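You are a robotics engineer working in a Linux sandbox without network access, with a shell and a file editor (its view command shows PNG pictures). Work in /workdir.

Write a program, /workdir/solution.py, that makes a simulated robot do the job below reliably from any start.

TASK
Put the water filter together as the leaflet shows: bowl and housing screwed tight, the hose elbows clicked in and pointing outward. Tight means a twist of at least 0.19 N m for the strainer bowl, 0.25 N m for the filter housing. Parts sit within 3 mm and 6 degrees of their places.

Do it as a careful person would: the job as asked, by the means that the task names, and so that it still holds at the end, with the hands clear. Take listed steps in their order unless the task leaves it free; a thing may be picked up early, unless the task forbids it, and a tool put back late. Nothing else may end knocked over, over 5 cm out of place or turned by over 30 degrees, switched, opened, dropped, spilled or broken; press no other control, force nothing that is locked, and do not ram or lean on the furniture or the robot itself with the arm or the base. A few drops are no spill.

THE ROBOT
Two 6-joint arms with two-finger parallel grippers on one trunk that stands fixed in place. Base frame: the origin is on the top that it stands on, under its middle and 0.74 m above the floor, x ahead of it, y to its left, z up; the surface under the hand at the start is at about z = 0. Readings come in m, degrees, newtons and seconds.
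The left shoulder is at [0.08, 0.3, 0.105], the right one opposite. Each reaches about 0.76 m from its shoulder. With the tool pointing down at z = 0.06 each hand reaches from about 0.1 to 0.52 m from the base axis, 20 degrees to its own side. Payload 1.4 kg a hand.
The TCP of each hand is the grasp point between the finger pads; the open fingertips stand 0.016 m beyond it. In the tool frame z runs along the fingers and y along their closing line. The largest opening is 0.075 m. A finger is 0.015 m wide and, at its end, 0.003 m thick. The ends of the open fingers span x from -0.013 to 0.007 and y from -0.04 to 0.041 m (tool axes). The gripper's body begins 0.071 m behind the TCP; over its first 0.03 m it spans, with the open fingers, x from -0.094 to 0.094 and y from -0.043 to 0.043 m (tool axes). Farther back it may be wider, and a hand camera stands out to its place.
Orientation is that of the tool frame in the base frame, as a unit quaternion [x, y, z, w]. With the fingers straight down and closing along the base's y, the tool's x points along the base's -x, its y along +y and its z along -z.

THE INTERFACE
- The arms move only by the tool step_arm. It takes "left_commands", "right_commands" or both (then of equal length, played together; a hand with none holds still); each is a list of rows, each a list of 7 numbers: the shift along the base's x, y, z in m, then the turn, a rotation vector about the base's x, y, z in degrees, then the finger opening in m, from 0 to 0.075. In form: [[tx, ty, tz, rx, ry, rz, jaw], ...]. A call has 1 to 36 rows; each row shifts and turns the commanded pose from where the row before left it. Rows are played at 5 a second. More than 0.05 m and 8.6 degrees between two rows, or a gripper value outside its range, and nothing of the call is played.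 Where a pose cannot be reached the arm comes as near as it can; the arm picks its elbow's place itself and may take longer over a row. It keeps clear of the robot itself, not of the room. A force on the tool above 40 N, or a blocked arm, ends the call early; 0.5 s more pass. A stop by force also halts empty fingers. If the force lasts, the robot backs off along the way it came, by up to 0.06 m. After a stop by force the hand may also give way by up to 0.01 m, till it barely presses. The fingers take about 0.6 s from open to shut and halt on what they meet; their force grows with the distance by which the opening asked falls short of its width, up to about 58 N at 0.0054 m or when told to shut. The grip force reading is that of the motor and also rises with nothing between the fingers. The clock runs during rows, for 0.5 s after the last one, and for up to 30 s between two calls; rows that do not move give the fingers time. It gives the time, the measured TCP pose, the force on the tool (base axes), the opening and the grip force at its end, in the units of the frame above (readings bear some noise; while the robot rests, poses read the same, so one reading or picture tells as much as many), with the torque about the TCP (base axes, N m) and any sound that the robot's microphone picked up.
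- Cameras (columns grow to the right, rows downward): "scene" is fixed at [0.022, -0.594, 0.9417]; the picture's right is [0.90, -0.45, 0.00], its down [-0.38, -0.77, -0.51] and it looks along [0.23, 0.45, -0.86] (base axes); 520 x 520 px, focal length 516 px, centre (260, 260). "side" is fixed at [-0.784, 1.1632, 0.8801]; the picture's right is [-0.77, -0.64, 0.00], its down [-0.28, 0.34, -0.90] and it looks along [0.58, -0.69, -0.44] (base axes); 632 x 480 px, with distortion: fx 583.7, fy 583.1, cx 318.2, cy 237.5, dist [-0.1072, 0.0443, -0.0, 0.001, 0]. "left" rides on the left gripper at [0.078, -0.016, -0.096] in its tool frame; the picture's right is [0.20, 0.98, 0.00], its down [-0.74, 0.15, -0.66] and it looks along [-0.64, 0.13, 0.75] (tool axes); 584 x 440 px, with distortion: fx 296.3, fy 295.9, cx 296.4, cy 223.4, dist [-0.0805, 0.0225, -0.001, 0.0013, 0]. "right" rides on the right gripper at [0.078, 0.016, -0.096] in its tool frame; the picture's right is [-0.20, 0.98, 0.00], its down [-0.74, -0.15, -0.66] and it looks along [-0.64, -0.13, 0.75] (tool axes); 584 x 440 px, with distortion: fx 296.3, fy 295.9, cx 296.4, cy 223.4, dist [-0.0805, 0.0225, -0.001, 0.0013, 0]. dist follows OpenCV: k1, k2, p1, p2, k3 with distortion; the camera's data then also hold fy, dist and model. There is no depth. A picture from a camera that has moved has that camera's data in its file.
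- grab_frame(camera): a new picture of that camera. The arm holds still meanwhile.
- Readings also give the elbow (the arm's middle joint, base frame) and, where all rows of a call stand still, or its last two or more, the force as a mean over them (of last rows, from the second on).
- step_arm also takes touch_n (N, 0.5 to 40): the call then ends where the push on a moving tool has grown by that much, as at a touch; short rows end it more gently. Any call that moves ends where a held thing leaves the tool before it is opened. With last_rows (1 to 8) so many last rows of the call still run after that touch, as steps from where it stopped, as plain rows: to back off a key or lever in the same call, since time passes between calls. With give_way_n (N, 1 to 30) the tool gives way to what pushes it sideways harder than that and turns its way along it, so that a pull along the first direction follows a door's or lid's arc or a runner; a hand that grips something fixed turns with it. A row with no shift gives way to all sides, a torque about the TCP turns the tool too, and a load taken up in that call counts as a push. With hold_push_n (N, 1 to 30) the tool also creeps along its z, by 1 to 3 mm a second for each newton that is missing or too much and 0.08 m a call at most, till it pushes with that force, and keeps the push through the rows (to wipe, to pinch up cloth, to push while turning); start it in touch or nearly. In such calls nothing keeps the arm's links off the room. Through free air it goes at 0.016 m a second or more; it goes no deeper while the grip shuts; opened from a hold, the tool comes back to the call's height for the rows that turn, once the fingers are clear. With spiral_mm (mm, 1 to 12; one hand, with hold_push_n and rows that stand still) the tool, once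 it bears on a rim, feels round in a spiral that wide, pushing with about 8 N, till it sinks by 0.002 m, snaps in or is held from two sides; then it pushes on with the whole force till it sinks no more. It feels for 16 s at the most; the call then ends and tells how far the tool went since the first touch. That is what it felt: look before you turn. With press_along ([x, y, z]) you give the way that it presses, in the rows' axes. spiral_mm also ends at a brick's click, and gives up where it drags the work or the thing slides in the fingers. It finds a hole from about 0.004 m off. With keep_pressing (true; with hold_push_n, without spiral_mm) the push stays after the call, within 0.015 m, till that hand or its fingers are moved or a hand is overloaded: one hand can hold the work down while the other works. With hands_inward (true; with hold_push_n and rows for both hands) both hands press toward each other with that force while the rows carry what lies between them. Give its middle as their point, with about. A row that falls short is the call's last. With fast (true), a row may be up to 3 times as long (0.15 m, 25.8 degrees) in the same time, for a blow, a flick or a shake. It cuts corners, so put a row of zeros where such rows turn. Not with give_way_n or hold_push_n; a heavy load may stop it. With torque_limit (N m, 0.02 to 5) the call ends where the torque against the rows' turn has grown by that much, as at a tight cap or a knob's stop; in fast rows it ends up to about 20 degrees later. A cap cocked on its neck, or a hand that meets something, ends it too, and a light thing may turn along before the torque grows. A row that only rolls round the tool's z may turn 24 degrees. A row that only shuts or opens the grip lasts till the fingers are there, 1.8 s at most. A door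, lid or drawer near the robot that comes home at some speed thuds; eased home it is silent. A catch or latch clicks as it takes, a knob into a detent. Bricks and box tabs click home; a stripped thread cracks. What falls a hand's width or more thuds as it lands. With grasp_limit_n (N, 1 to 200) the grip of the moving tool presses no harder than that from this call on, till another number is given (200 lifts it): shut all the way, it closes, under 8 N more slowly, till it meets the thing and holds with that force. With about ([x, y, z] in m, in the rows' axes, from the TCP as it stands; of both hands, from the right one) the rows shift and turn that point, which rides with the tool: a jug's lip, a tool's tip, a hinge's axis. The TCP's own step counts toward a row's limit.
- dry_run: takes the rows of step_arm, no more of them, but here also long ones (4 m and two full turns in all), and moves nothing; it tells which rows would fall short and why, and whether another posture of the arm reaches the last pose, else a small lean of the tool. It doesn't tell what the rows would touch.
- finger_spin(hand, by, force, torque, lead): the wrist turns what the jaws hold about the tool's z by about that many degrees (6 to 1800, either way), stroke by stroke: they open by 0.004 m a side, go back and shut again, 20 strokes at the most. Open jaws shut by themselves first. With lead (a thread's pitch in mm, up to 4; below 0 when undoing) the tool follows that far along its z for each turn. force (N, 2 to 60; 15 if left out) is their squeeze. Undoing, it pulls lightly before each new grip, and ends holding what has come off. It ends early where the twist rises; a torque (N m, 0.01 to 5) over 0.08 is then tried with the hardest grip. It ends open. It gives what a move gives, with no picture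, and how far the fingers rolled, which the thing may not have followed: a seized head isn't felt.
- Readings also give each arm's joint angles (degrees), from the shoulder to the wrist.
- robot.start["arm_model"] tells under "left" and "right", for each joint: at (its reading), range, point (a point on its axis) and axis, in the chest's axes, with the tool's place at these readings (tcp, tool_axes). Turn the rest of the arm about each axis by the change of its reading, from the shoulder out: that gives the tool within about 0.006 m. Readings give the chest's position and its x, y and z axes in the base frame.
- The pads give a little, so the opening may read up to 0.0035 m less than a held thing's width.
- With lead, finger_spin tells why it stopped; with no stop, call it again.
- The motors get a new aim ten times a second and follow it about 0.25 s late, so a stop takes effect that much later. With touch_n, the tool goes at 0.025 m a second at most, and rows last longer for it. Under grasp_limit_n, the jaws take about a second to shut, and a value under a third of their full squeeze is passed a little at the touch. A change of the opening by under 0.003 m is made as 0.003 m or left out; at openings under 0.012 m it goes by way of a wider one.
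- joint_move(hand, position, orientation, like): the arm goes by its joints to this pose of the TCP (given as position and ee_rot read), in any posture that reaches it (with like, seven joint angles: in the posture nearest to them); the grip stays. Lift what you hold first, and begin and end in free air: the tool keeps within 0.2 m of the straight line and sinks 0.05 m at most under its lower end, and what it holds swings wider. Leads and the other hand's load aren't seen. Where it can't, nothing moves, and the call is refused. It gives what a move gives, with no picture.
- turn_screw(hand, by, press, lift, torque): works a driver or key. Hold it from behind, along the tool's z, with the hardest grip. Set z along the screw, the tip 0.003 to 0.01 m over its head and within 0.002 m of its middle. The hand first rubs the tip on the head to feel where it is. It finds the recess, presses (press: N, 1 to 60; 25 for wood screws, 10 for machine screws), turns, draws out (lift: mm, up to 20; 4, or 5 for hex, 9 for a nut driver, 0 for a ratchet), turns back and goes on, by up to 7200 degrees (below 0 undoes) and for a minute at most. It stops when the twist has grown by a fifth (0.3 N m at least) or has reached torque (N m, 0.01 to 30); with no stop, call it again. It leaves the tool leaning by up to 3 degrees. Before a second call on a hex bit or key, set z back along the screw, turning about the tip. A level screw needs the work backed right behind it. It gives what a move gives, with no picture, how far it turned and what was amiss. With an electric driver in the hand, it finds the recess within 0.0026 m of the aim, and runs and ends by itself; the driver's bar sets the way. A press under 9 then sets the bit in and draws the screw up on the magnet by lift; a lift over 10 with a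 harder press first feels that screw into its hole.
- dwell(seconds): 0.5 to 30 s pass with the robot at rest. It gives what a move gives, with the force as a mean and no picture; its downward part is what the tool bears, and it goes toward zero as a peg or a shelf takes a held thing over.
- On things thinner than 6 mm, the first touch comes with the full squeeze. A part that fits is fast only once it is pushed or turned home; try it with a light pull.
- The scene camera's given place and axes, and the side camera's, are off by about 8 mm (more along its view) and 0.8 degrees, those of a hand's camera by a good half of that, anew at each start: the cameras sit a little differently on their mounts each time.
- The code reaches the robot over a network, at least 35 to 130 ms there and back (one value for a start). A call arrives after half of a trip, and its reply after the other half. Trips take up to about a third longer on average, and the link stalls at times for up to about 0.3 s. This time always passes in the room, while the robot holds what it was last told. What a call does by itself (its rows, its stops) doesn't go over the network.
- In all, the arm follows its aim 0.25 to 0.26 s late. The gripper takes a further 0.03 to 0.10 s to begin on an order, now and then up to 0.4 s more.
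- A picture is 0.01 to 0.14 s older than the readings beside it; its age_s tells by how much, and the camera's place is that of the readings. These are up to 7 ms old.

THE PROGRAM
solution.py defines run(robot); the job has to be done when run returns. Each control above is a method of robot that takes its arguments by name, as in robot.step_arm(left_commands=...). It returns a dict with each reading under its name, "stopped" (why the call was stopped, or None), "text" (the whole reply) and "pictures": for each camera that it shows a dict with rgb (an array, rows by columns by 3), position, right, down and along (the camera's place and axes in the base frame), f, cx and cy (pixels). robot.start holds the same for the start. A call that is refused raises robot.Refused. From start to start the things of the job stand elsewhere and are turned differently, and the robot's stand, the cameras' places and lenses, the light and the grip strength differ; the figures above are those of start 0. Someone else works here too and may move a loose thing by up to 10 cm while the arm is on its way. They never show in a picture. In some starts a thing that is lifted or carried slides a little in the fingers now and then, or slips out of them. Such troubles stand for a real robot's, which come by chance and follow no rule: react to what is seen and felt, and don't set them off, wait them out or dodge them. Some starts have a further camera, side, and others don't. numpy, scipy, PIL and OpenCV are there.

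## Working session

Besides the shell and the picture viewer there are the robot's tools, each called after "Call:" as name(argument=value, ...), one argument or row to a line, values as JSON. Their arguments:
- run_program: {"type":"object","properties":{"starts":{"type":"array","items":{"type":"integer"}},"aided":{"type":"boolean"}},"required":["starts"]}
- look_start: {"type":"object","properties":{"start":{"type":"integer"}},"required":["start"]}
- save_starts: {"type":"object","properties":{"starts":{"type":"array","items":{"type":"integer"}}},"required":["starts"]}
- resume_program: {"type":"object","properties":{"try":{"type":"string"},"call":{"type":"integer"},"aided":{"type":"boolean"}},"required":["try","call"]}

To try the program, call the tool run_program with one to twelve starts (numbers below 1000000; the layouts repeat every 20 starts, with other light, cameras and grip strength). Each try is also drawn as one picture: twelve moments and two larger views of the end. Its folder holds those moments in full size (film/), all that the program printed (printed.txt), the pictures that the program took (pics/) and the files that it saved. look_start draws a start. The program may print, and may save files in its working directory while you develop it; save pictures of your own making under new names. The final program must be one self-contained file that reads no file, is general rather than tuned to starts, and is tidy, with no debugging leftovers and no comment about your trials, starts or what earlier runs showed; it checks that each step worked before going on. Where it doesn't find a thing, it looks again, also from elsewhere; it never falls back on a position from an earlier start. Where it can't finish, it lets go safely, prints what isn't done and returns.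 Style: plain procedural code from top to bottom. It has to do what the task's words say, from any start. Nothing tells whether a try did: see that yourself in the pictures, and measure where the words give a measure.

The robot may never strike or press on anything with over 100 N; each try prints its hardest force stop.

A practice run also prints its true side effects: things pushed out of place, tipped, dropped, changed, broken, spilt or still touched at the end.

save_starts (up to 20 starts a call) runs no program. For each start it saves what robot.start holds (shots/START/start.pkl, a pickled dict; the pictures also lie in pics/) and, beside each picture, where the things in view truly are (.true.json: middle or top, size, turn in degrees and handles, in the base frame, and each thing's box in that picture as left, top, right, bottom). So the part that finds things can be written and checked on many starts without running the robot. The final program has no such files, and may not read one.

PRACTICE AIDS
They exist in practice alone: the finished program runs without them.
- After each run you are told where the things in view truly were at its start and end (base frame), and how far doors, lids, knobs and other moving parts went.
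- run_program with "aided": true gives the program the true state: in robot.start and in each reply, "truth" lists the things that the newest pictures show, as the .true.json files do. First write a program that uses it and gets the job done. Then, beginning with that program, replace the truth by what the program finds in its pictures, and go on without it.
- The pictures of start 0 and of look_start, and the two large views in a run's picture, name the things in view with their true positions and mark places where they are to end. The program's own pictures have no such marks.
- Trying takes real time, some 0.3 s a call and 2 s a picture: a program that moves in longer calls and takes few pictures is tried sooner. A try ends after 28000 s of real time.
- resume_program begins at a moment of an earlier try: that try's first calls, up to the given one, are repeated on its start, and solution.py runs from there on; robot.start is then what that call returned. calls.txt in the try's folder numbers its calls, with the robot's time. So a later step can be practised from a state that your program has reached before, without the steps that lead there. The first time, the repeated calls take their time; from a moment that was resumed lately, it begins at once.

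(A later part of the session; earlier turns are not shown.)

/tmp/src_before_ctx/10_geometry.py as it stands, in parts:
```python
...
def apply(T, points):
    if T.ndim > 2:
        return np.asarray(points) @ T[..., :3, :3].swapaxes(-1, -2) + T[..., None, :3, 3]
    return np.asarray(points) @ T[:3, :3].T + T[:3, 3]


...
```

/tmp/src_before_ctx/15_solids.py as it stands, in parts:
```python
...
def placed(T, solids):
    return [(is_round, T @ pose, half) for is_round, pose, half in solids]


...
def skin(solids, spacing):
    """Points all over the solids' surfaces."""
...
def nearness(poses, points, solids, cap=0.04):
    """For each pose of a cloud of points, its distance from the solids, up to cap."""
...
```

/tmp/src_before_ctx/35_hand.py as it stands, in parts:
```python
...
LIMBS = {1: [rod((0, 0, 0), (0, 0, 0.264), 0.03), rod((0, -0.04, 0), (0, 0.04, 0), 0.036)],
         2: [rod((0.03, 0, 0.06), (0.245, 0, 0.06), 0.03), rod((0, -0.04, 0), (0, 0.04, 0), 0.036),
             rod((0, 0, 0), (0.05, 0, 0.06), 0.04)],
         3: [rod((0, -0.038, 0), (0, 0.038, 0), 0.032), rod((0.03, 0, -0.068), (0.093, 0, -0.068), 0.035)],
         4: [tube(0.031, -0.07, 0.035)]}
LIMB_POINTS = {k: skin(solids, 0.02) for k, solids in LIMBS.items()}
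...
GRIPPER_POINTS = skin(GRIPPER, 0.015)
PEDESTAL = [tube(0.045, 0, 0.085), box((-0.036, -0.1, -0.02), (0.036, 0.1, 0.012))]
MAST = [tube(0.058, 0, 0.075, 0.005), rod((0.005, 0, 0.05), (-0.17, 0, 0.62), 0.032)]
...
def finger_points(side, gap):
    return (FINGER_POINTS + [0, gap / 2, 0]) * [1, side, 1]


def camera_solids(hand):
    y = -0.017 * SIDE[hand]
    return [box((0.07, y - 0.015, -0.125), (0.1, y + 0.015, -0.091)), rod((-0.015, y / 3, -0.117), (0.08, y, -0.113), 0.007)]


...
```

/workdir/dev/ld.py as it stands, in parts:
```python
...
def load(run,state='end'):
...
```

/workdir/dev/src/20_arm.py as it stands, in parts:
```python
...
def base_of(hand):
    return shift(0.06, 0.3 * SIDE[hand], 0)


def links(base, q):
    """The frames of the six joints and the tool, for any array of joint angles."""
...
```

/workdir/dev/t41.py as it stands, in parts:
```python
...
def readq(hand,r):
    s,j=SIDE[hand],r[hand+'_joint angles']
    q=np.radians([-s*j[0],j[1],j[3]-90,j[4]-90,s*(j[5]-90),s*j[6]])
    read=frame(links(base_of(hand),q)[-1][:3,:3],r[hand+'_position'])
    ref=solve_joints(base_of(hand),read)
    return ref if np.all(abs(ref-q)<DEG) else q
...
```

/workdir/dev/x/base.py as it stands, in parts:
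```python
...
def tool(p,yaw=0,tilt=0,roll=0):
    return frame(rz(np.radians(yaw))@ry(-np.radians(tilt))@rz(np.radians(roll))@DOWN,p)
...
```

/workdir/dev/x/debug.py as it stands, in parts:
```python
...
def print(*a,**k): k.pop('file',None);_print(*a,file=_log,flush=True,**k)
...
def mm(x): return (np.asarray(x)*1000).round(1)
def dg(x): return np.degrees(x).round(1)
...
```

```bash
cd /workdir/dev; python3 - <<'E'
from t41 import *
D,V=load('026_start9')
for k in (89,90):
    name,kw,r=D['calls'][k-1-D['base']]
    if name!='step_arm': continue
    q=readq('left',r);print(k,dg(q),r['left_position'],r['left_finger_gap'],r['right_position'])
q=readq('left',D['calls'][90-1-D['base']][2])
fr=links(base_of('left'),q);tool=fr[-1]
print(tool.round(3))
for nm,(P,pts) in dict(f1=(tool,finger_points(1,0.036)),f2=(tool,finger_points(-1,0.036)),grip=(tool,GRIPPER_POINTS),cam=(tool,skin(camera_solids('left'),0.015)),l4=(fr[4],LIMB_POINTS[4]),l3=(fr[3],LIMB_POINTS[3]),l2=(fr[2],LIMB_POINTS[2])).items():
    print(nm,[mm(nearness(P[None],pts,s,0.3)[0]) for s in (MAST[:1],MAST[1:],placed(base_of('left'),PEDESTAL[:1]),placed(base_of('left'),PEDESTAL[1:]),placed(fr[1],LIMBS[1]))],apply(P,pts).min(0).round(3),apply(P,pts).max(0).round(3))
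E
grep -h "robot's body" ../runs/*/log.txt | wc -l; grep -c "out of reach" ../runs/02[0-5]*/log.txt
```

```text
90 [-88.9 -17.9  55.5 -32.4  12.4 -97.4] [0.1413, 0.147, 0.0275] 0.036 [0.224, -0.395, 0.2034]
[[ 0.971 -0.107  0.213  0.141]
 [-0.129 -0.987  0.093  0.147]
 [ 0.2   -0.117 -0.973  0.028]
 [ 0.     0.     0.     1.   ]]
f1 [np.float64(54.0), np.float64(81.3), np.float64(122.3), np.float64(72.3), np.float64(114.1)] [0.03  0.096 0.009] [0.148 0.134 0.096]
f2 [np.float64(117.8), np.float64(145.2), np.float64(59.3), np.float64(39.0), np.float64(50.5)] [0.037 0.16  0.013] [0.152 0.197 0.103]
grip [np.float64(54.1), np.float64(81.1), np.float64(62.0), np.float64(70.9), np.float64(50.3)] [0.024 0.095 0.073] [0.139 0.195 0.13 ]
cam [np.float64(126.4), np.float64(149.6), np.float64(122.3), np.float64(132.2), np.float64(98.3)] [0.101 0.125 0.13 ] [0.222 0.161 0.173]
l4 [np.float64(79.5), np.float64(102.3), np.float64(86.8), np.float64(103.5), np.float64(70.2)] [0.025 0.103 0.105] [0.108 0.175 0.222]
l3 [np.float64(70.5), np.float64(42.6), np.float64(158.4), np.float64(163.8), np.float64(126.2)] [0.025 0.041 0.143] [0.102 0.163 0.286]
l2 [np.float64(184.5), np.float64(121.4), np.float64(180.7), np.float64(224.8), np.float64(-29.5)] [0.018 0.112 0.231] [0.1   0.398 0.412]
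15
../runs/022_start10/log.txt:0
../runs/022_start6/log.txt:0
../runs/022_start7/log.txt:0
../runs/022_start8/log.txt:0
../runs/023_start10/log.txt:0
../runs/024_start10/log.txt:0
../runs/025_start1/log.txt:0
../runs/025_start2/log.txt:0
../runs/025_start3/log.txt:0
../runs/025_start9/log.txt:0
```

```bash
cd /workdir/dev && wc -l src/* && cat build.py && cat ed.py && cat log.sh
```

```text
    18 src/00_head.py
    87 src/10_geometry.py
    74 src/15_solids.py
   103 src/20_arm.py
   255 src/30_vision.py
    89 src/35_hand.py
   131 src/40_motion.py
   122 src/50_head.py
   150 src/55_parts.py
   127 src/58_space.py
   248 src/60_look.py
   100 src/65_survey.py
   152 src/70_grasp.py
   304 src/75_handle.py
   229 src/80_screw.py
    59 src/85_steps.py
    24 src/90_run.py
  2272 total
import glob,sys,pickle,base64,zlib
def lib(upto='89'): return ''.join(open(f).read() for f in sorted(glob.glob('/workdir/dev/src/*.py')) if f.split('/')[-1][:2]<=upto)
if __name__=='__main__':
    if len(sys.argv)>1:
        s=lib()+open('/workdir/dev/x/debug.py').read()+open('/workdir/dev/x/spies.py').read()+open('/workdir/dev/x/'+sys.argv[1]+'.py').read()
        if len(sys.argv)>2:
            run=glob.glob(f'/workdir/runs/{sys.argv[2]}*')[0];m=[m for m in pickle.load(open(run+'/dbg.pkl','rb'))['marks'] if m[0]==sys.argv[3]][-1]
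            s+='\nRESUME='+repr(base64.b85encode(zlib.compress(pickle.dumps(m))))+'\n';print('resume',run.split('/')[-1],'call',m[1])
    else: s=lib('99').rstrip()+'\n'
    compile(s,'solution.py','exec');open('/workdir/solution.py','w').write(s)
def sub(f,a,b):
    f='/workdir/dev/'+f;s=open(f).read();assert s.count(a)==1,(f,a,s.count(a));open(f,'w').write(s.replace(a,b))
def cut(f,a,b,new):
    """replace from the start of a up to the start of b (or the end)"""
    f='/workdir/dev/'+f;s=open(f).read();assert s.count(a)==1,(f,a,s.count(a));i=s.index(a);j=s.index(b,i+1) if b else len(s);open(f,'w').write(s[:i]+new+s[j:])
#!/bin/bash
# compact view of a run's log
grep -v '^    \|^  File\|find_in .* 0.00/0\|^Traceback' /workdir/runs/$1*/log.txt | sed 's/stop: stopped in row \([0-9]*\) (\([a-z]\)[a-z]* hand): the force on the tool changed.*/touch r\1]/; s/measure_load/ml/; s/ vs nominal//; s/ views//; s/strainer//g; s/filter //; s/  */ /g' | cut -c1-${2:-260}
```

```bash
cd /workdir/dev && cat src/00_head* src/10_geometry* src/15_solids* src/20_arm*
```

```text
import math
from itertools import product

import cv2
import numpy as np
from scipy.sparse.csgraph import dijkstra
from scipy.spatial.transform import Rotation

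MM = 0.001
DEG = math.pi / 180
X, Y, Z = range(3)
UP = np.array([0.0, 0.0, 1.0])

job = {}      # the robot, the pictures of the head, what is done
arms = {}     # for each hand: readings, aim, calibration, load
things = {}   # the last known pose of each thing on the bench


# ---------------------------------------------------------------- geometry

def turned(axis, a):
    """The pose, or array of poses, turned by a about one of the axes."""
    T = np.zeros(np.shape(a) + (4, 4))
    u, v = (axis + 1) % 3, (axis + 2) % 3
    T[..., u, u] = T[..., v, v] = np.cos(a)
    T[..., v, u], T[..., u, v] = np.sin(a), -np.sin(a)
    T[..., axis, axis] = T[..., 3, 3] = 1
    return T


def rotm(v):
    return cv2.Rodrigues(np.array(v, float))[0]


def rotvec(R):
    v = 0.5 * np.array([R[2, 1] - R[1, 2], R[0, 2] - R[2, 0], R[1, 0] - R[0, 1]])
    s, c = math.sqrt(v @ v), 0.5 * (R[0, 0] + R[1, 1] + R[2, 2] - 1)
    if c < -0.99:
        return Rotation.from_matrix(R).as_rotvec()
    return v * (math.atan2(s, c) / s) if s > 1e-12 else v


def frame(R=None, p=(0, 0, 0)):
    """The pose, or array of poses, with this rotation and place."""
    R = np.eye(3) if R is None else R
    T = np.zeros(np.broadcast_shapes(R.shape[:-2], np.shape(p)[:-1]) + (4, 4))
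    T[..., :3, :3], T[..., :3, 3], T[..., 3, 3] = R, p, 1
    return T


def shift(x=0.0, y=0.0, z=0.0):
    return frame(None, (x, y, z))


def inv(T):
    return np.linalg.inv(T)


def apply(T, points):
    if T.ndim > 2:
        return np.asarray(points) @ T[..., :3, :3].swapaxes(-1, -2) + T[..., None, :3, 3]
    return np.asarray(points) @ T[:3, :3].T + T[:3, 3]


def small(x):
    """The pose of a shift x[:3] and a rotation vector x[3:]."""
    return frame(rotm(x[3:6]), x[:3])


def difference(A, B):
    """Shift and rotation vector from pose A to pose B, in A's axes."""
    D = inv(A) @ B
    return np.r_[D[:3, 3], rotvec(D[:3, :3])]


def norm(v):
    return np.linalg.norm(v, axis=-1)


def unit(v):
    v = np.asarray(v, float)
    return v / np.maximum(norm(v), 1e-12)[..., None]


def angle(u, v):
    return math.acos(np.clip(unit(u) @ unit(v), -1, 1))


def wrap(a):
    return (a + math.pi) % (2 * math.pi) - math.pi


def axes(z, x):
    """The rotation with this z axis whose x axis is nearest to x."""
    z = unit(z)
    y = unit(np.cross(z, x) + 1e-7 * np.cross(z, [0.8, 0.48, 0.36]))
    return np.stack(np.broadcast_arrays(np.cross(y, z), y, z), -1)


def between(A, B, k):
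    """The pose a fraction k of the straight way from A to B."""
    turn = rotm(k * rotvec(B[:3, :3] @ A[:3, :3].T))
    return frame(turn @ A[:3, :3], A[:3, 3] + k * (B[:3, 3] - A[:3, 3]))


# ---------------------------------------------------------------- solids
# A solid is (is it round?, pose, half sizes): a box, or a cylinder along its z.

def tube(radius, low, high, x=0.0, y=0.0):
    return True, shift(x, y, (low + high) / 2), np.array([radius, radius, (high - low) / 2])


def rod(start, end, radius):
    start, end = np.array(start, float), np.array(end, float)
    return True, frame(axes(end - start, UP), (start + end) / 2), np.array([radius, radius, norm(end - start) / 2])


def box(low, high):
    low, high = np.array(low, float), np.array(high, float)
    return False, frame(None, (low + high) / 2), (high - low) / 2


def placed(T, solids):
    return [(is_round, T @ pose, half) for is_round, pose, half in solids]


def hidden(points, eye, solids, pad=0.0):
    """Which points lie behind or in one of the solids, seen from the eye (or eyes)."""
    result = np.zeros(np.broadcast_shapes(np.shape(points), np.shape(eye))[:-1], bool)
    for is_round, pose, half in solids:
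        back, half = inv(pose), half + pad
        p = apply(back, points)
        d = apply(back, eye) - p + 1e-12
        a, b = (-half - p) / d, (half - p) / d
        enter, leave = np.minimum(a, b), np.maximum(a, b)
        if is_round:
            A, B = (d[..., :2] ** 2).sum(-1), (p[..., :2] * d[..., :2]).sum(-1)
            root = np.sqrt(np.maximum(B * B - A * ((p[..., :2] ** 2).sum(-1) - half[0] ** 2), 0))
            enter[..., 0], leave[..., 0] = (-B - root) / A, (-B + root) / A
        result |= np.maximum(enter.max(-1), 0) < np.minimum(leave.min(-1), 1)
    return result


def outside(points, is_round, half):
    """How far points, given in a solid's axes, are outside of it."""
    d = abs(points) - half
    d[..., 0] = np.where(is_round, np.hypot(points[..., 0], points[..., 1]) - half[..., 0], d[..., 0])
    d[..., 1] = np.where(is_round, -1, d[..., 1])
    return norm(np.maximum(d, 0)) + np.minimum(d.max(-1), 0)


def skin(solids, spacing):
    """Points all over the solids' surfaces."""
    points = []
    for is_round, pose, half in solids:
        counts = np.ceil(2 * half / spacing).astype(int) + 1 + 2 * is_round * np.array([1, 1, 0])
        grid = np.stack(np.meshgrid(*(np.linspace(-1, 1, n) for n in counts)), -1).reshape(-1, 3)
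        grid = grid[abs(grid).max(1) > 0.999]
        if is_round:
            grid[:, :2] = unit(grid[:, :2]) * abs(grid[:, :2]).max(1)[:, None]
        points.append(apply(pose, grid * half))
    return np.vstack(points)


def nearness(poses, points, solids, cap=0.04):
    """For each pose of a cloud of points, its distance from the solids, up to cap."""
    is_round, backs, halves = (np.array(x) for x in zip(*[(r, inv(pose), half) for r, pose, half in solids]))
    middle = (points.max(0) + points.min(0)) / 2
    centres = np.einsum("sij,nj->nsi", backs[:, :3], poses @ np.r_[middle, 1])
    near = np.argwhere(outside(centres, is_round, halves) - norm(points - middle).max() < cap)
    result = np.full(len(poses), cap)
    for k in range(0, len(near), 2000):
        n, s = near[k:k + 2000].T
        T = (backs[s] @ poses[n]).astype(np.float32)
        local = points.astype(np.float32) @ T[:, :3, :3].transpose(0, 2, 1) + T[:, None, :3, 3]
        np.minimum.at(result, n, outside(local, is_round[s, None], halves[s, None].astype(np.float32)).min(1))
    return result


# ---------------------------------------------------------------- the arms
# Joints: base yaw, shoulder, elbow, wrist pitch, wrist yaw, roll; all zero
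# with the upper arm upright and the tool pointing down.

SIDE = {"left": 1, "right": -1}
OTHER = {"left": "right", "right": "left"}
LOW = np.radians([-140, -85, -66, -178, -75, -118])
HIGH = np.radians([140, 115, 85, -2, 75, 118])
JOINT_AXIS = (Z, Y, Y, Y, X, Z)
LINK = np.array([[0, 0, 0], [0.02, 0, 0.105], [0, 0, 0.264], [0.245, 0, 0.06], [0, 0, -0.074], [0, 0, 0]])
FLANGE = frame(np.diag([-1.0, 1, -1]), (-0.044, 0, -0.1663))
OPEN = 0.075

# What the readings don't tell: the base's pose, the joints' zero, their sag
# under weight, their play, and the camera's place on the hand.
BASE, ZERO, SAG, PLAY, MOUNT = (slice(k, k + 6) for k in range(0, 30, 6))
ERROR_USUAL = np.r_[0, 0, -2 * MM, np.radians([0, -0.7, 0, 0, 0.4, 0, 0, 0, 0]),
                    np.radians([0, 0.03, 0.04, 0.28, 0.7, 0, -0.11, 0, 0, 0, -0.01, -0.03]), np.zeros(6)]
ERROR_SPREAD = np.r_[[2.5 * MM] * 3, np.radians([0.4, 0.6, 0.5, 1, 1, 1, 2.2, 2.5, 3]),
                     np.radians([1e-3, 0.03, 0.06, 0.2, 0.4, 1e-3, 0.04, 0.02, 0.02, 0.02, 0.04, 0.04]),
                     [4.5 * MM] * 3, [0.45 * DEG] * 3]


def base_of(hand):
    return shift(0.06, 0.3 * SIDE[hand], 0)


def links(base, q):
    """The frames of the six joints and the tool, for any array of joint angles."""
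    q = np.asarray(q, float)
    T, frames = base, []
    for j, axis in enumerate(JOINT_AXIS):
        step = turned(axis, q[..., j])
        step[..., :3, 3] = LINK[j]
        T = T @ step
        frames.append(T)
    return frames + [T @ FLANGE]


def solve_joints(base, tool):
    """Joint angles for any array of tool poses; NaN where out of reach."""
    T = inv(base) @ tool @ inv(FLANGE)
    x, y, z = T[..., 0, 3], T[..., 1, 3], T[..., 2, 3]
    yaw = np.arctan2(y, x)
    c, s = np.cos(yaw)[..., None], np.sin(yaw)[..., None]
    out, across = c * T[..., 0, :3] + s * T[..., 1, :3], c * T[..., 1, :3] - s * T[..., 0, :3]
    pitch = np.arctan2(out[..., 2], T[..., 2, 2])
    u = np.hypot(x, y) - LINK[1, 0] - LINK[4, 2] * np.sin(pitch)
    v = z - LINK[1, 2] - LINK[4, 2] * np.cos(pitch)
    upper, fore = LINK[2, 2], norm(LINK[3])
    cosine = (u * u + v * v - upper ** 2 - fore ** 2) / (2 * upper * fore)
    bend = np.arccos(np.where(abs(cosine) < 1, cosine, np.nan))
    shoulder = np.arctan2(u, v) - np.arctan2(fore * np.sin(bend), upper + fore * cosine)
    elbow = bend - math.atan2(LINK[3, 0], LINK[3, 2])
    return np.stack([yaw, shoulder, elbow, pitch - shoulder - elbow, -np.arcsin(np.clip(across[..., 2], -1, 1)),
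                     np.arctan2(across[..., 0], across[..., 1])], -1)


def joint_margin(q):
    """How far the nearest joint is from its end; negative beyond it or out of reach."""
    return np.nan_to_num(np.minimum(q - LOW, HIGH - q), nan=-1.0).min(-1)


def weight_torques(q):
    """Roughly what the arm's own weight asks of each joint, in N m."""
    upper, fore, pitch = q[..., 1], q[..., 1] + q[..., 2], q[..., 1] + q[..., 2] + q[..., 3]
    wrist = -np.sin(pitch) * (1.1 + 0.62 * np.cos(q[..., 4]))
    elbow = wrist + 5.3 * np.cos(fore) + 1.5 * np.sin(fore)
    none = np.zeros_like(pitch)
    return np.stack([none, elbow + 8.4 * np.sin(upper) - 6, elbow - 6, wrist,
                     -0.62 * np.cos(pitch) * np.sin(q[..., 4]), none], -1)


def true_links(hand, q, drift, error):
    """The true frames of an arm whose motors read q and last moved the way of drift."""
    return links(base_of(hand) @ small(error[BASE]),
                 q + error[ZERO] + error[SAG] * weight_torques(q) + error[PLAY] * drift)


def joints_for(hand, tool, drift=0.0):
    """The motor readings at which the tool truly has this pose."""
    error = arms[hand]["error"]
    q = solve_joints(base_of(hand) @ small(error[BASE]), tool) - error[ZERO]
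    return q - error[SAG] * weight_torques(q) - error[PLAY] * drift


def tool_at(hand, q):
    return true_links(hand, q, 0.0, arms[hand]["error"])[-1]


def tool_now(hand):
    arm = arms[hand]
    return true_links(hand, arm["q"], arm["drift"], arm["error"])[-1]


def load_now(hand):
    return tool_now(hand) @ arms[hand]["in hand"]


def mount_of(hand):
    return arms[hand]["mount"] @ small(arms[hand]["error"][MOUNT])
```

```bash
cd /workdir/dev && cat src/30_vision* src/35_hand* src/40_motion*
```

```text
# ---------------------------------------------------------------- pictures and edges
# An outline is an array with a row for each point on a thing's visible edges:
# place, direction of the edge, outward direction, and the mix of log colours
# that is greater inside than outside.

GREEN, RED, BLUE = (-1, 1, 0), (1, -1, 0), (-0.7, -0.3, 1)
WHITE, GREY, WOODY = (0, 0, 1), (-1, 0, 1), (1, 0, -1)
LIGHT, DARK = (0.33, 0.33, 0.33), (-0.33, -0.33, -0.33)
LENS_LIMIT = 2.2


def pixels(view, points):
    """Where points, given in the camera's axes, fall in the picture."""
    k1, k2, p1, p2 = view["dist"][:4]
    z = np.maximum(points[..., 2], 1e-3)
    x, y = points[..., 0] / z, points[..., 1] / z
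    r2 = np.minimum(x * x + y * y, LENS_LIMIT)
    k = 1 + k1 * r2 + k2 * r2 * r2
    return np.stack([view["f"] * (x * k + 2 * p1 * x * y + p2 * (r2 + 2 * x * x)) + view["cx"],
                     view["fy"] * (y * k + p1 * (r2 + 2 * y * y) + 2 * p2 * x * y) + view["cy"]], -1)


def rays(view, uv):
    """Directions, in the camera's axes, in which these pixels look."""
    K = np.array([[view["f"], 0, view["cx"]], [0, view["fy"], view["cy"]], [0, 0, 1]])
    flat = cv2.undistortPoints(np.array(uv, float).reshape(-1, 1, 2), K, view["dist"])[:, 0]
    return unit(np.c_[flat, np.ones(len(flat))])


def on_level(view, uv, height):
    """Where these pixels meet the level of that height."""
    camera = camera_of(view)
    way = rays(view, uv) @ camera[:3, :3].T
    return camera[:3, 3] + way * ((height - camera[2, 3]) / np.minimum(way[:, 2], -0.02))[:, None]


def camera_of(view, error=None):
    hand = view["hand"]
    error = arms[hand]["error"] if error is None else error
    return true_links(hand, view["q"], view["drift"], error)[-1] @ arms[hand]["mount"] @ small(error[MOUNT])


def lookup(image, uv, beyond):
    """The image's values at these pixels."""
    u, v = np.clip(np.rint(np.moveaxis(uv, -1, 0)), -1, 1e4).astype(int)
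    height, width = image.shape[:2]
    inside = (u >= 0) & (u < width) & (v >= 0) & (v < height)
    values = image[np.clip(v, 0, height - 1), np.clip(u, 0, width - 1)]
    values[~inside] = beyond
    return values


def reduced(view, factor):
    """The view with a smaller picture."""
    rgb = cv2.resize(view["rgb"], None, fx=factor, fy=factor, interpolation=cv2.INTER_AREA)
    mask = cv2.resize(view["mask"].astype(np.uint8), rgb.shape[1::-1], interpolation=cv2.INTER_NEAREST) > 0
    return dict(view, rgb=rgb, mask=mask, f=view["f"] * factor, fy=view["fy"] * factor,
                cx=(view["cx"] + 0.5) * factor - 0.5, cy=(view["cy"] + 0.5) * factor - 0.5)


def colours(view):
    """Log brightness, and log redness and blueness against the bench's wood."""
    if "colours" not in view:
        logs = np.log(cv2.GaussianBlur(view["rgb"].astype(np.float32), (0, 0), 0.9) + 8)
        maps = np.dstack([logs[..., 1], logs[..., 0] - logs[..., 1], logs[..., 2] - logs[..., 1]])
        sample = maps[::6, ::6][~view["mask"][::6, ::6]]
        woody = (sample[:, 1] > 0) & (sample[:, 1] < 0.5) & (sample[:, 2] < -0.25) & (sample[:, 2] > -1)
        if woody.sum() > 150:
            arms[view["hand"]]["wood"] = np.median(sample[woody], 0)
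        view["colours"] = maps - arms[view["hand"]].get("wood", np.array([4.9, 0.22, -0.52], np.float32))
    return np.moveaxis(view["colours"], -1, 0)


def blobs(mask, least):
    """The connected patches of a mask, as arrays of pixels, largest first."""
    count, labels, stats, _ = cv2.connectedComponentsWithStats(mask.astype(np.uint8))
    found = []
    for k in sorted(range(1, count), key=lambda k: -stats[k, 4]):
        x, y, w, h, area = stats[k]
        if area >= least:
            found.append(np.argwhere(labels[y:y + h, x:x + w] == k)[:, ::-1] + [x, y])
    return found


def edge_rows(places, along, outward, tone):
    rows = np.empty((len(places), 12))
    rows[:, 0:3], rows[:, 3:6], rows[:, 6:9], rows[:, 9:12] = places, along, outward, tone
    return rows


def circle(x, y, z, radius, tone, count=32):
    a = np.arange(count) * 2 * math.pi / count
    out = np.c_[np.cos(a), np.sin(a), np.zeros(count)]
    return edge_rows(out * radius + [x, y, z], np.cross(UP, out), out, tone)


def segment(start, end, outward, tone, count):
    start, end = np.array(start, float), np.array(end, float)
    return edge_rows(start + (end - start) * ((np.arange(count) + 0.5) / count)[:, None], unit(end - start), outward, tone)


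def facing(rows, eye):
    """Above zero where an edge's outward direction is toward the eye."""
    return (unit(eye - rows[:, :3]) * rows[:, 6:9]).sum(1)


def flanks(x, y, low, high, radius, tone, eye, count=8):
    """The two lines that bound an upright cylinder."""
    away = math.hypot(eye[0] - x, eye[1] - y)
    if away < 1.5 * radius or away < 0.15 * abs(eye[2] - high):
        return np.zeros((0, 12))
    lines = []
    for side in (-1, 1):
        a = math.atan2(eye[1] - y, eye[0] - x) + side * math.acos(radius / away)
        out = np.array([math.cos(a), math.sin(a), 0])
        lines.append(segment(out * radius + [x, y, low], out * radius + [x, y, high], out, tone, count))
    return np.vstack(lines)


def lathe(profile, tone, eye, spacing=0.003):
    """The silhouette of a convex round thing. profile lists radius and height from its
    bottom to its top; an end is left out where the radius is given as negative."""
    profile = np.array(profile, float)
    radii, heights = abs(profile[:, 0]), profile[:, 1]
    faces = np.vstack([[0, -1], unit(np.c_[np.diff(heights), -np.diff(radii)]), [0, 1]])
    rows = []
    for k, (radius, z) in enumerate(zip(radii, heights)):
        if profile[k, 0] > 0:
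            ring = circle(0, 0, z, radius, tone, int(np.clip(2 * math.pi * radius / spacing, 20, 56)))
            sight = eye - ring[:, :3]
            below, above = (ring[:, 6:9] * out + UP * up for out, up in faces[k:k + 2])
            ring[:, 6:9] = unit(below + above)
            rows.append(ring[(sight * below).sum(1) * (sight * above).sum(1) < 0])
        if k and z - heights[k - 1] > 0.006:
            rows.append(flanks(0, 0, heights[k - 1], z, (radius + radii[k - 1]) / 2, tone, eye,
                               int(np.clip((z - heights[k - 1]) / spacing, 5, 20))))
    return np.vstack(rows)


def box_outline(solid, tone, eye, spacing):
    """The silhouette of a box."""
    _, pose, half = solid
    eye, rows, axis = apply(inv(pose), eye), [], np.eye(3)
    for k in range(3):
        for a in (axis[k - 1], -axis[k - 1]):
            for b in (axis[k - 2], -axis[k - 2]):
                middle, along = (a + b) * half, axis[k] * half * 0.94
                if ((eye - middle) @ a) * ((eye - middle) @ b) < 0 and half[k] > spacing:
                    rows.append(segment(middle - along, middle + along, unit(a + b), tone, int(2 * half[k] / spacing)))
    return moved(pose, np.vstack(rows + [np.zeros((0, 12))]))


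def toward(rows, eye, least=0.15):
    """The edges on the side that is turned to the eye."""
    return rows[facing(rows, eye) > least]


def unhidden(rows, eye, solids):
    return rows[~hidden(rows[:, :3], eye, solids, MM)]


def moved(T, rows):
    return np.c_[apply(T, rows[:, :3]), rows[:, 3:6] @ T[:3, :3].T, rows[:, 6:9] @ T[:3, :3].T, rows[:, 9:]]


def seek_edges(rgb, uv, normal, tone, reach):
    """How far along each normal the edge lies, in pixels, and how strong it is.
    White in the shade may be darker than what is behind it."""
    steps = np.arange(-reach - 3, reach + 3.01, 0.5)
    grid = uv[:, None] + steps[None, :, None] * normal[:, None]
    beside = (normal[:, ::-1] * [0.8, -0.8])[:, None]
    profile = sum(cv2.remap(rgb, (grid + k * beside).astype(np.float32), None, cv2.INTER_LINEAR,
                            borderMode=cv2.BORDER_REPLICATE).astype(np.float32) for k in (-1, 0, 1)) / 3
    change = np.log((profile[:, 4:-8] + 12) / (profile[:, 8:-4] + 12))
    drop = np.einsum("nsc,nc->ns", change, tone)
    drop = np.where((tone == WHITE).all(1)[:, None], np.maximum(drop, 0.45 * norm(change)), drop)
    best = np.argmax(drop * np.exp(-0.5 * (steps[6:-6] / (reach + 1)) ** 2), 1)
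    row = np.arange(len(best))
    window = profile[row[:, None], best[:, None] + np.arange(1, 12)]
    inside, outside = window[:, :2].mean(1), window[:, -2:].mean(1)
    contrast = inside - outside
    share = np.einsum("nsc,nc->ns", window[:, 2:-2] - outside[:, None], contrast) / ((contrast ** 2).sum(1)[:, None] + 1e-6)
    return steps[best + 6] + 0.5 * (np.clip(share, -0.2, 1.2).sum(1) - 3.5), drop[row, best]


def project_edges(view, seen, rows):
    """The pixels of edges, their outward normals there, and how far they move along
    these as the thing shifts along its axes."""
    points = apply(seen, rows[:, :3])
    uv = pixels(view, points)
    slope = np.stack([pixels(view, points + 1e-6 * seen[:3, k]) - uv for k in range(3)], -1) / 1e-6
    normal = unit(np.einsum("nik,nk->ni", slope, rows[:, 3:6]))[:, ::-1] * [1, -1]
    pull = np.einsum("ni,nik->nk", normal, slope)
    sign = np.where((pull * rows[:, 6:9]).sum(1) < 0, -1, 1)[:, None]
    return uv, normal * sign, pull * sign


def match_edges(view, seen, outline, reach, screens=()):
    """Compares a thing's outline with the picture. seen is its pose in the camera's
    axes, screens are solids in those axes that may hide it. Returns the edges' offsets,
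    their change with the pose, their normals, whether each was found, and their tones."""
    rows = outline(inv(seen)[:3, 3])
    points = apply(seen, rows[:, :3])
    keep = (points[:, 2] > 0.03) & ~lookup(view["mask"], pixels(view, points), True)
    keep[keep] = ~hidden(points[keep], np.zeros(3), screens, MM)
    rows = rows[keep]
    uv, normal, pull = project_edges(view, seen, rows)
    offset, strength = seek_edges(view["rgb"], uv, normal, rows[:, 9:], reach) if len(rows) else (np.zeros(0),) * 2
    return offset, np.c_[pull, np.cross(rows[:, :3], pull)], normal, strength > 0.07, rows[:, 9:]


def fit_pose(pose, prior, outline, sights, reaches=(8, 5, 3, 2), tolerance=0.9):
    """Moves a thing from pose until its outline lies on the edges in all sights (view,
    camera pose, screens, how many pixels that camera may be off). prior is the information
    matrix that ties it to where it began. Blur may widen or narrow all edges of one tone.
    Returns the pose, the edges' information, the share of edges that fit, and their number."""
    start, edge_noise, blur = pose, 0.8, 0.3
    backs = [inv(sight[1]) for sight in sights]
    screens = [in_the_way(placed(back, sight[2]), apply(back @ pose, outline(inv(back @ pose)[:3, 3])[:, :3]))
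               for back, sight in zip(backs, sights)]
    slid = np.zeros((len(sights), 2))
    for reach in reaches:
        found = [match_edges(dict(view, cx=view["cx"] + du, cy=view["cy"] + dv), back @ pose, outline, reach, solids)
                 for (view, *_), (du, dv), back, solids in zip(sights, slid, backs, screens)]
        offset, slope, normal, good, tones = (np.concatenate(x) for x in zip(*found))
        which = np.repeat(np.eye(len(sights)), [len(x[0]) for x in found], 0)
        kinds = tones @ [1, 3.1, 9.7]
        slope = np.c_[slope, which * normal[:, :1], which * normal[:, 1:], kinds[:, None] == np.unique(kinds)]
        slack = np.r_[np.ones(6), [sight[3] + 1e-3 for sight in sights] * 2, [blur] * len(np.unique(kinds))]
        ties, drawn = np.diag(1 / slack ** 2), np.zeros(len(slack))
        ties[:6, :6], drawn[:6 + slid.size] = prior, np.r_[difference(start, pose), slid.T.ravel()]
        step = 0 * drawn
        for scale in (1.0, 0.5, 0.3, 0.2, 0.2):
            width = scale * reach * tolerance + 0.1
            weight = good / (1 + ((offset - slope @ step) / width) ** 2) ** 2 / edge_noise ** 2
            info = slope.T @ (slope * weight[:, None]) + ties
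            step = np.linalg.solve(info, slope.T @ (weight * offset) - ties @ drawn)
        pose, slid = pose @ small(step), slid + step[6:6 + slid.size].reshape(2, -1).T
    fits = int((good & (abs(offset - slope @ step) < tolerance)).sum())
    return pose, np.linalg.inv(np.linalg.inv(info)[:6, :6]) - prior, fits / max(len(offset), 1), fits


def in_the_way(solids, points):
    """Those of the solids, in a camera's axes, that hide or nearly hide some of the points."""
    return [solid for solid in solids if hidden(points[::3], np.zeros(3), [solid], 0.015).any()]


def spread(place, turn, pose=np.eye(4)):
    """An information matrix for a thing from standard deviations along and about the
    axes of a frame in which it has this pose."""
    R = pose[:3, :3]
    J = np.block([[R, np.cross(np.eye(3), pose[:3, 3]) @ R], [np.zeros((3, 3)), R]])
    return J.T @ np.diag(1 / np.r_[np.broadcast_to(place, 3), np.broadcast_to(turn, 3)] ** 2) @ J


# ---------------------------------------------------------------- the robot's shape

# Sections through a finger: z, its back and front x, its inner and outer y from the pad.
FINGER = np.array([[16, -4, 5.5, 0, 2], [6, -13, 7, 0, 3.3], [-12, -30, 7.5, 0.8, 6], [-37, -53, 7.5, 1.8, 17],
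                   [-50, -93, 8, 2.5, 25], [-71, -94, 8, 2.5, 26]]) * MM
GRIPPER = [box((-0.094, -0.043, -0.09), (0.008, 0.043, -0.071)), box((-0.094, -0.035, -0.104), (-0.012, 0.035, -0.09))]
LIMBS = {1: [rod((0, 0, 0), (0, 0, 0.264), 0.03), rod((0, -0.04, 0), (0, 0.04, 0), 0.036)],
         2: [rod((0.03, 0, 0.06), (0.245, 0, 0.06), 0.03), rod((0, -0.04, 0), (0, 0.04, 0), 0.036),
             rod((0, 0, 0), (0.05, 0, 0.06), 0.04)],
         3: [rod((0, -0.038, 0), (0, 0.038, 0), 0.032), rod((0.03, 0, -0.068), (0.093, 0, -0.068), 0.035)],
         4: [tube(0.031, -0.07, 0.035)]}
LIMB_POINTS = {k: skin(solids, 0.02) for k, solids in LIMBS.items()}
UPPER_ARM_POINTS = LIMB_POINTS[1][LIMB_POINTS[1][:, 2] > 0.08]
GRIPPER_POINTS = skin(GRIPPER, 0.015)
PEDESTAL = [tube(0.045, 0, 0.085), box((-0.036, -0.1, -0.02), (0.036, 0.1, 0.012))]
MAST = [tube(0.058, 0, 0.075, 0.005), rod((0.005, 0, 0.05), (-0.17, 0, 0.62), 0.032)]


def finger_corners(side, gap):
    """The four corners of each section of one finger, in the tool's axes."""
    return np.array([[[x, side * (gap / 2 + y), z] for x in (back, front) for y in (inner, outer)]
                     for z, back, front, inner, outer in FINGER])


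def finger_skin():
    """Points all over a shut finger, closest together at its tip."""
    points = []
    for z in np.array([16, 12, 6, 0, -6, -12, -20, -28, -37, -43, -50, -60, -71]) * MM:
        back, front, inner, outer = (np.interp(-z, -FINGER[:, 0], FINGER[:, k]) for k in range(1, 5))
        for x in np.linspace(back, front, int((front - back) / (0.006 if z > -0.015 else 0.011)) + 2):
            points += [[x, y, z] for y in (inner, outer)]
    return np.array(points)


FINGER_POINTS = finger_skin()


def finger_points(side, gap):
    return (FINGER_POINTS + [0, gap / 2, 0]) * [1, side, 1]


def camera_solids(hand):
    y = -0.017 * SIDE[hand]
    return [box((0.07, y - 0.015, -0.125), (0.1, y + 0.015, -0.091)), rod((-0.015, y / 3, -0.117), (0.08, y, -0.113), 0.007)]


def hand_corners(hand, gap):
    return np.vstack([finger_corners(side, gap).reshape(-1, 3) for side in (-1, 1)] + [skin(camera_solids(hand)[:1], 1)])


def hand_solids(hand, gap):
    """The gripper with its fingers and camera, roughly, in the tool's axes."""
    solids = GRIPPER + camera_solids(hand)
    for side in (-1, 1):
        corners = finger_corners(side, gap)
        solids += [box(corners[k:k + 2].min((0, 1)), corners[k:k + 2].max((0, 1))) for k in range(len(corners) - 1)]
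    return solids


def limb_solids(hand):
    arm = arms[hand]
    frames = true_links(hand, arm["q"], arm["drift"], arm["error"])
    return [solid for k in LIMBS for solid in placed(frames[k], LIMBS[k])]


def arm_solids(hand):
    return limb_solids(hand) + placed(tool_now(hand), hand_solids(hand, arms[hand]["gap"]))


def fixed_solids():
    return MAST + [solid for hand in arms for solid in placed(base_of(hand), PEDESTAL)]


def hand_mask(view, margin=4):
    """The pixels that the camera's own hand covers, and the picture's rim."""
    mask = np.zeros(view["border"].shape, np.uint8)
    back = inv(mount_of(view["hand"]))
    pieces = []
    for side in (-1, 1):
        corners = finger_corners(side, view["gap"])
        pieces += [corners[k:k + 2].reshape(-1, 3) for k in range(len(corners) - 1)]
    half = max(view["gap"] / 2 + 0.027, 0.05)
    for y in np.linspace(-half, half, 5)[:-1]:
        pieces.append(np.array([[x, y + dy, z] for x in (-0.094, 0.006) for dy in (0, half / 2) for z in (-0.069, -0.1)]))
    for piece in pieces:
        cv2.fillConvexPoly(mask, cv2.convexHull(np.rint(pixels(view, apply(back, piece))).astype(np.int32)), 1)
    return (cv2.dilate(mask, cv2.getStructuringElement(cv2.MORPH_ELLIPSE, (2 * margin + 1,) * 2)) > 0) | view["border"]


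# ---------------------------------------------------------------- talking to the robot

def take_readings(reply):
    for hand, arm in arms.items():
        s, j = SIDE[hand], reply[hand + "_joint angles"]
        q = np.radians([-s * j[0], j[1], j[3] - 90, j[4] - 90, s * (j[5] - 90), s * j[6]])
        read = frame(links(base_of(hand), q)[-1][:3, :3], reply[hand + "_position"])
        refined = solve_joints(base_of(hand), read)
        arm["q"] = refined if np.all(abs(refined - q) < DEG) else q
        arm["gap"] = reply[hand + "_finger_gap"]
        arm["force"] = np.array(reply.get(hand + "_mean force", reply[hand + "_force"]))
        arm["torque"] = np.array(reply[hand + "_ft_torque"])
    return reply


def set_up(robot):
    job.clear()
    things.clear()
    job.update(robot=robot, sightings=[], heard="", unknown=0.1, level=0.0, random=np.random.default_rng(0))
    for hand in SIDE:
        arms[hand] = dict(drift=np.zeros(6), error=ERROR_USUAL, jaw=OPEN, load=None)
    take_readings(robot.start)
    for hand, arm in arms.items():
        picture = robot.start["pictures"][hand]
        camera = frame(axes(picture["along"], picture["right"]), picture["position"])
        arm["mount"] = inv(links(base_of(hand), arm["q"])[-1]) @ camera
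        arm["aim"] = arm["q"]
        arm["lens"] = lens_of(picture)


def lens_of(picture):
    border = np.ones(picture["rgb"].shape[:2], bool)
    border[4:-4, 4:-4] = False
    return dict(f=picture["f"], fy=picture.get("fy", picture["f"]), cx=picture["cx"], cy=picture["cy"],
                dist=np.array(picture.get("dist", np.zeros(5)), float), border=border)


def snap(hand):
    """A new view from this hand's camera."""
    arm = arms[hand]
    picture = job["robot"].grab_frame(camera=hand)["pictures"][hand]
    view = dict(arm["lens"], rgb=np.ascontiguousarray(picture["rgb"][..., :3], np.uint8), hand=hand,
                q=arm["q"], drift=arm["drift"], gap=arm["gap"],
                robot=fixed_solids() + limb_solids(hand) + arm_solids(OTHER[hand]))
    view["mask"] = hand_mask(view)
    return view


def rows_for(hand, path):
    poses = links(base_of(hand), np.array([arms[hand]["aim"], *path]))[-1]
    return [[*map(float, B[:3, 3] - A[:3, 3]), *map(float, np.degrees(rotvec(B[:3, :3] @ A[:3, :3].T))),
             float(arms[hand]["jaw"])] for A, B in zip(poses, poses[1:])]


def play(hand, path, rest=2, **options):
    """Sends the arm through these joint angles. Returns the last reply; its "cut"
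    tells whether the move ended early."""
    arm = arms[hand]
    path = list(path) + [path[-1]] * rest
    while True:
        part, path = path[:36], path[36:]
        reply = take_readings(job["robot"].step_arm(**{hand + "_commands": rows_for(hand, part)}, **options))
        reply["cut"] = bool(reply["stopped"]) or "out of reach" in reply["text"]
        job["heard"] += reply.get("heard", "")
        for q in [arm["q"]] if reply["cut"] or "hold_push_n" in options else part:
            arm["drift"] = np.clip(arm["drift"] + (q - arm["aim"]) / (0.4 * DEG), -1, 1)
            arm["aim"] = q
        if reply["cut"] or not path:
            return reply


def mend_aim(hand):
    """In free air the joints trail their aim by their friction only: any more is a shift of the robot's own aim."""
    arm = arms[hand]
    arm["aim"] = arm["q"] + np.clip(arm["aim"] - arm["q"], -0.4 * DEG, 0.4 * DEG)


def joint_line(hand, start, goal, step=0.03, turn=7 * DEG):
    """Rows of joint angles from start to goal that ease in and out."""
    count = 1
    while True:
        k = np.linspace(0, 1, count + 1)
        path = start + (goal - start) * (0.5 * k + 0.25 * (1 - np.cos(math.pi * k)))[:, None]
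        poses = links(base_of(hand), path)[-1]
        cosines = (np.einsum("nij,nij->n", poses[1:, :3, :3], poses[:-1, :3, :3]) - 1) / 2
        over = max(norm(np.diff(poses[:, :3, 3], axis=0)).max() / step, math.acos(min(cosines.min(), 1)) / turn)
        if over <= 1:
            return list(path[1:])
        count = max(count + 1, int(count * over))


def glide(hand, goal, step=0.015, **options):
    """Moves the tool straight to this pose, as far as the arm reaches."""
    arm, start = arms[hand], tool_now(hand)
    way = difference(start, goal)
    count = int(max(norm(way[:3]) / step, norm(way[3:]) / (5 * DEG))) + 1
    q = joints_for(hand, np.array([between(start, goal, k / count) for k in range(count + 1)]))
    path = q[1:] - q[0] + arm["aim"]
    reachable = np.logical_and.accumulate(joint_margin(path) > 0)
    reply = play(hand, list(path[reachable]) or [arm["aim"]], **options)
    reply["cut"] |= not reachable.all()
    return reply


def sink(hand, distance):
    """Lets the tool creep straight down by about this distance, or till it bears lightly on something."""
    play(hand, [arms[hand]["aim"]], rest=math.ceil(distance / 0.0038), hold_push_n=3, press_along=[0, 0, -1])


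def settle(hand, goal, point=(0, 0, 0), tolerance=0.5 * MM):
    """Nudges the aim until the soft joints have brought this point of the tool to
    where the goal has it; the height matters least. Returns how far it is still off."""
    arm = arms[hand]
    for attempt in range(9):
        now = tool_now(hand)
        off = norm((apply(now, point) - apply(goal, point)) * [1, 1, 0.5]) + 0.02 * norm(difference(now, goal)[3:])
        missing = (joints_for(hand, goal, arm["drift"]) - arm["q"]) * (1 if off > 0.002 else 0.7)
        if off < tolerance or attempt == 8 or norm(arm["force"]) > 6 or joint_margin(arm["aim"] + missing) < 0:
            if off < 0.003:
                mend_aim(hand)
            return off
        drift, q = arm["drift"], arm["q"]
        play(hand, joint_line(hand, arm["aim"], arm["aim"] + missing), rest=1)
        arm["drift"] = np.clip(drift + (arm["q"] - q) / (0.11 * DEG), -1, 1)


def set_jaw(hand, gap, **options):
    arms[hand]["jaw"] = min(max(gap, 0.0), OPEN)
    return play(hand, [arms[hand]["aim"]], rest=3, **options)
```

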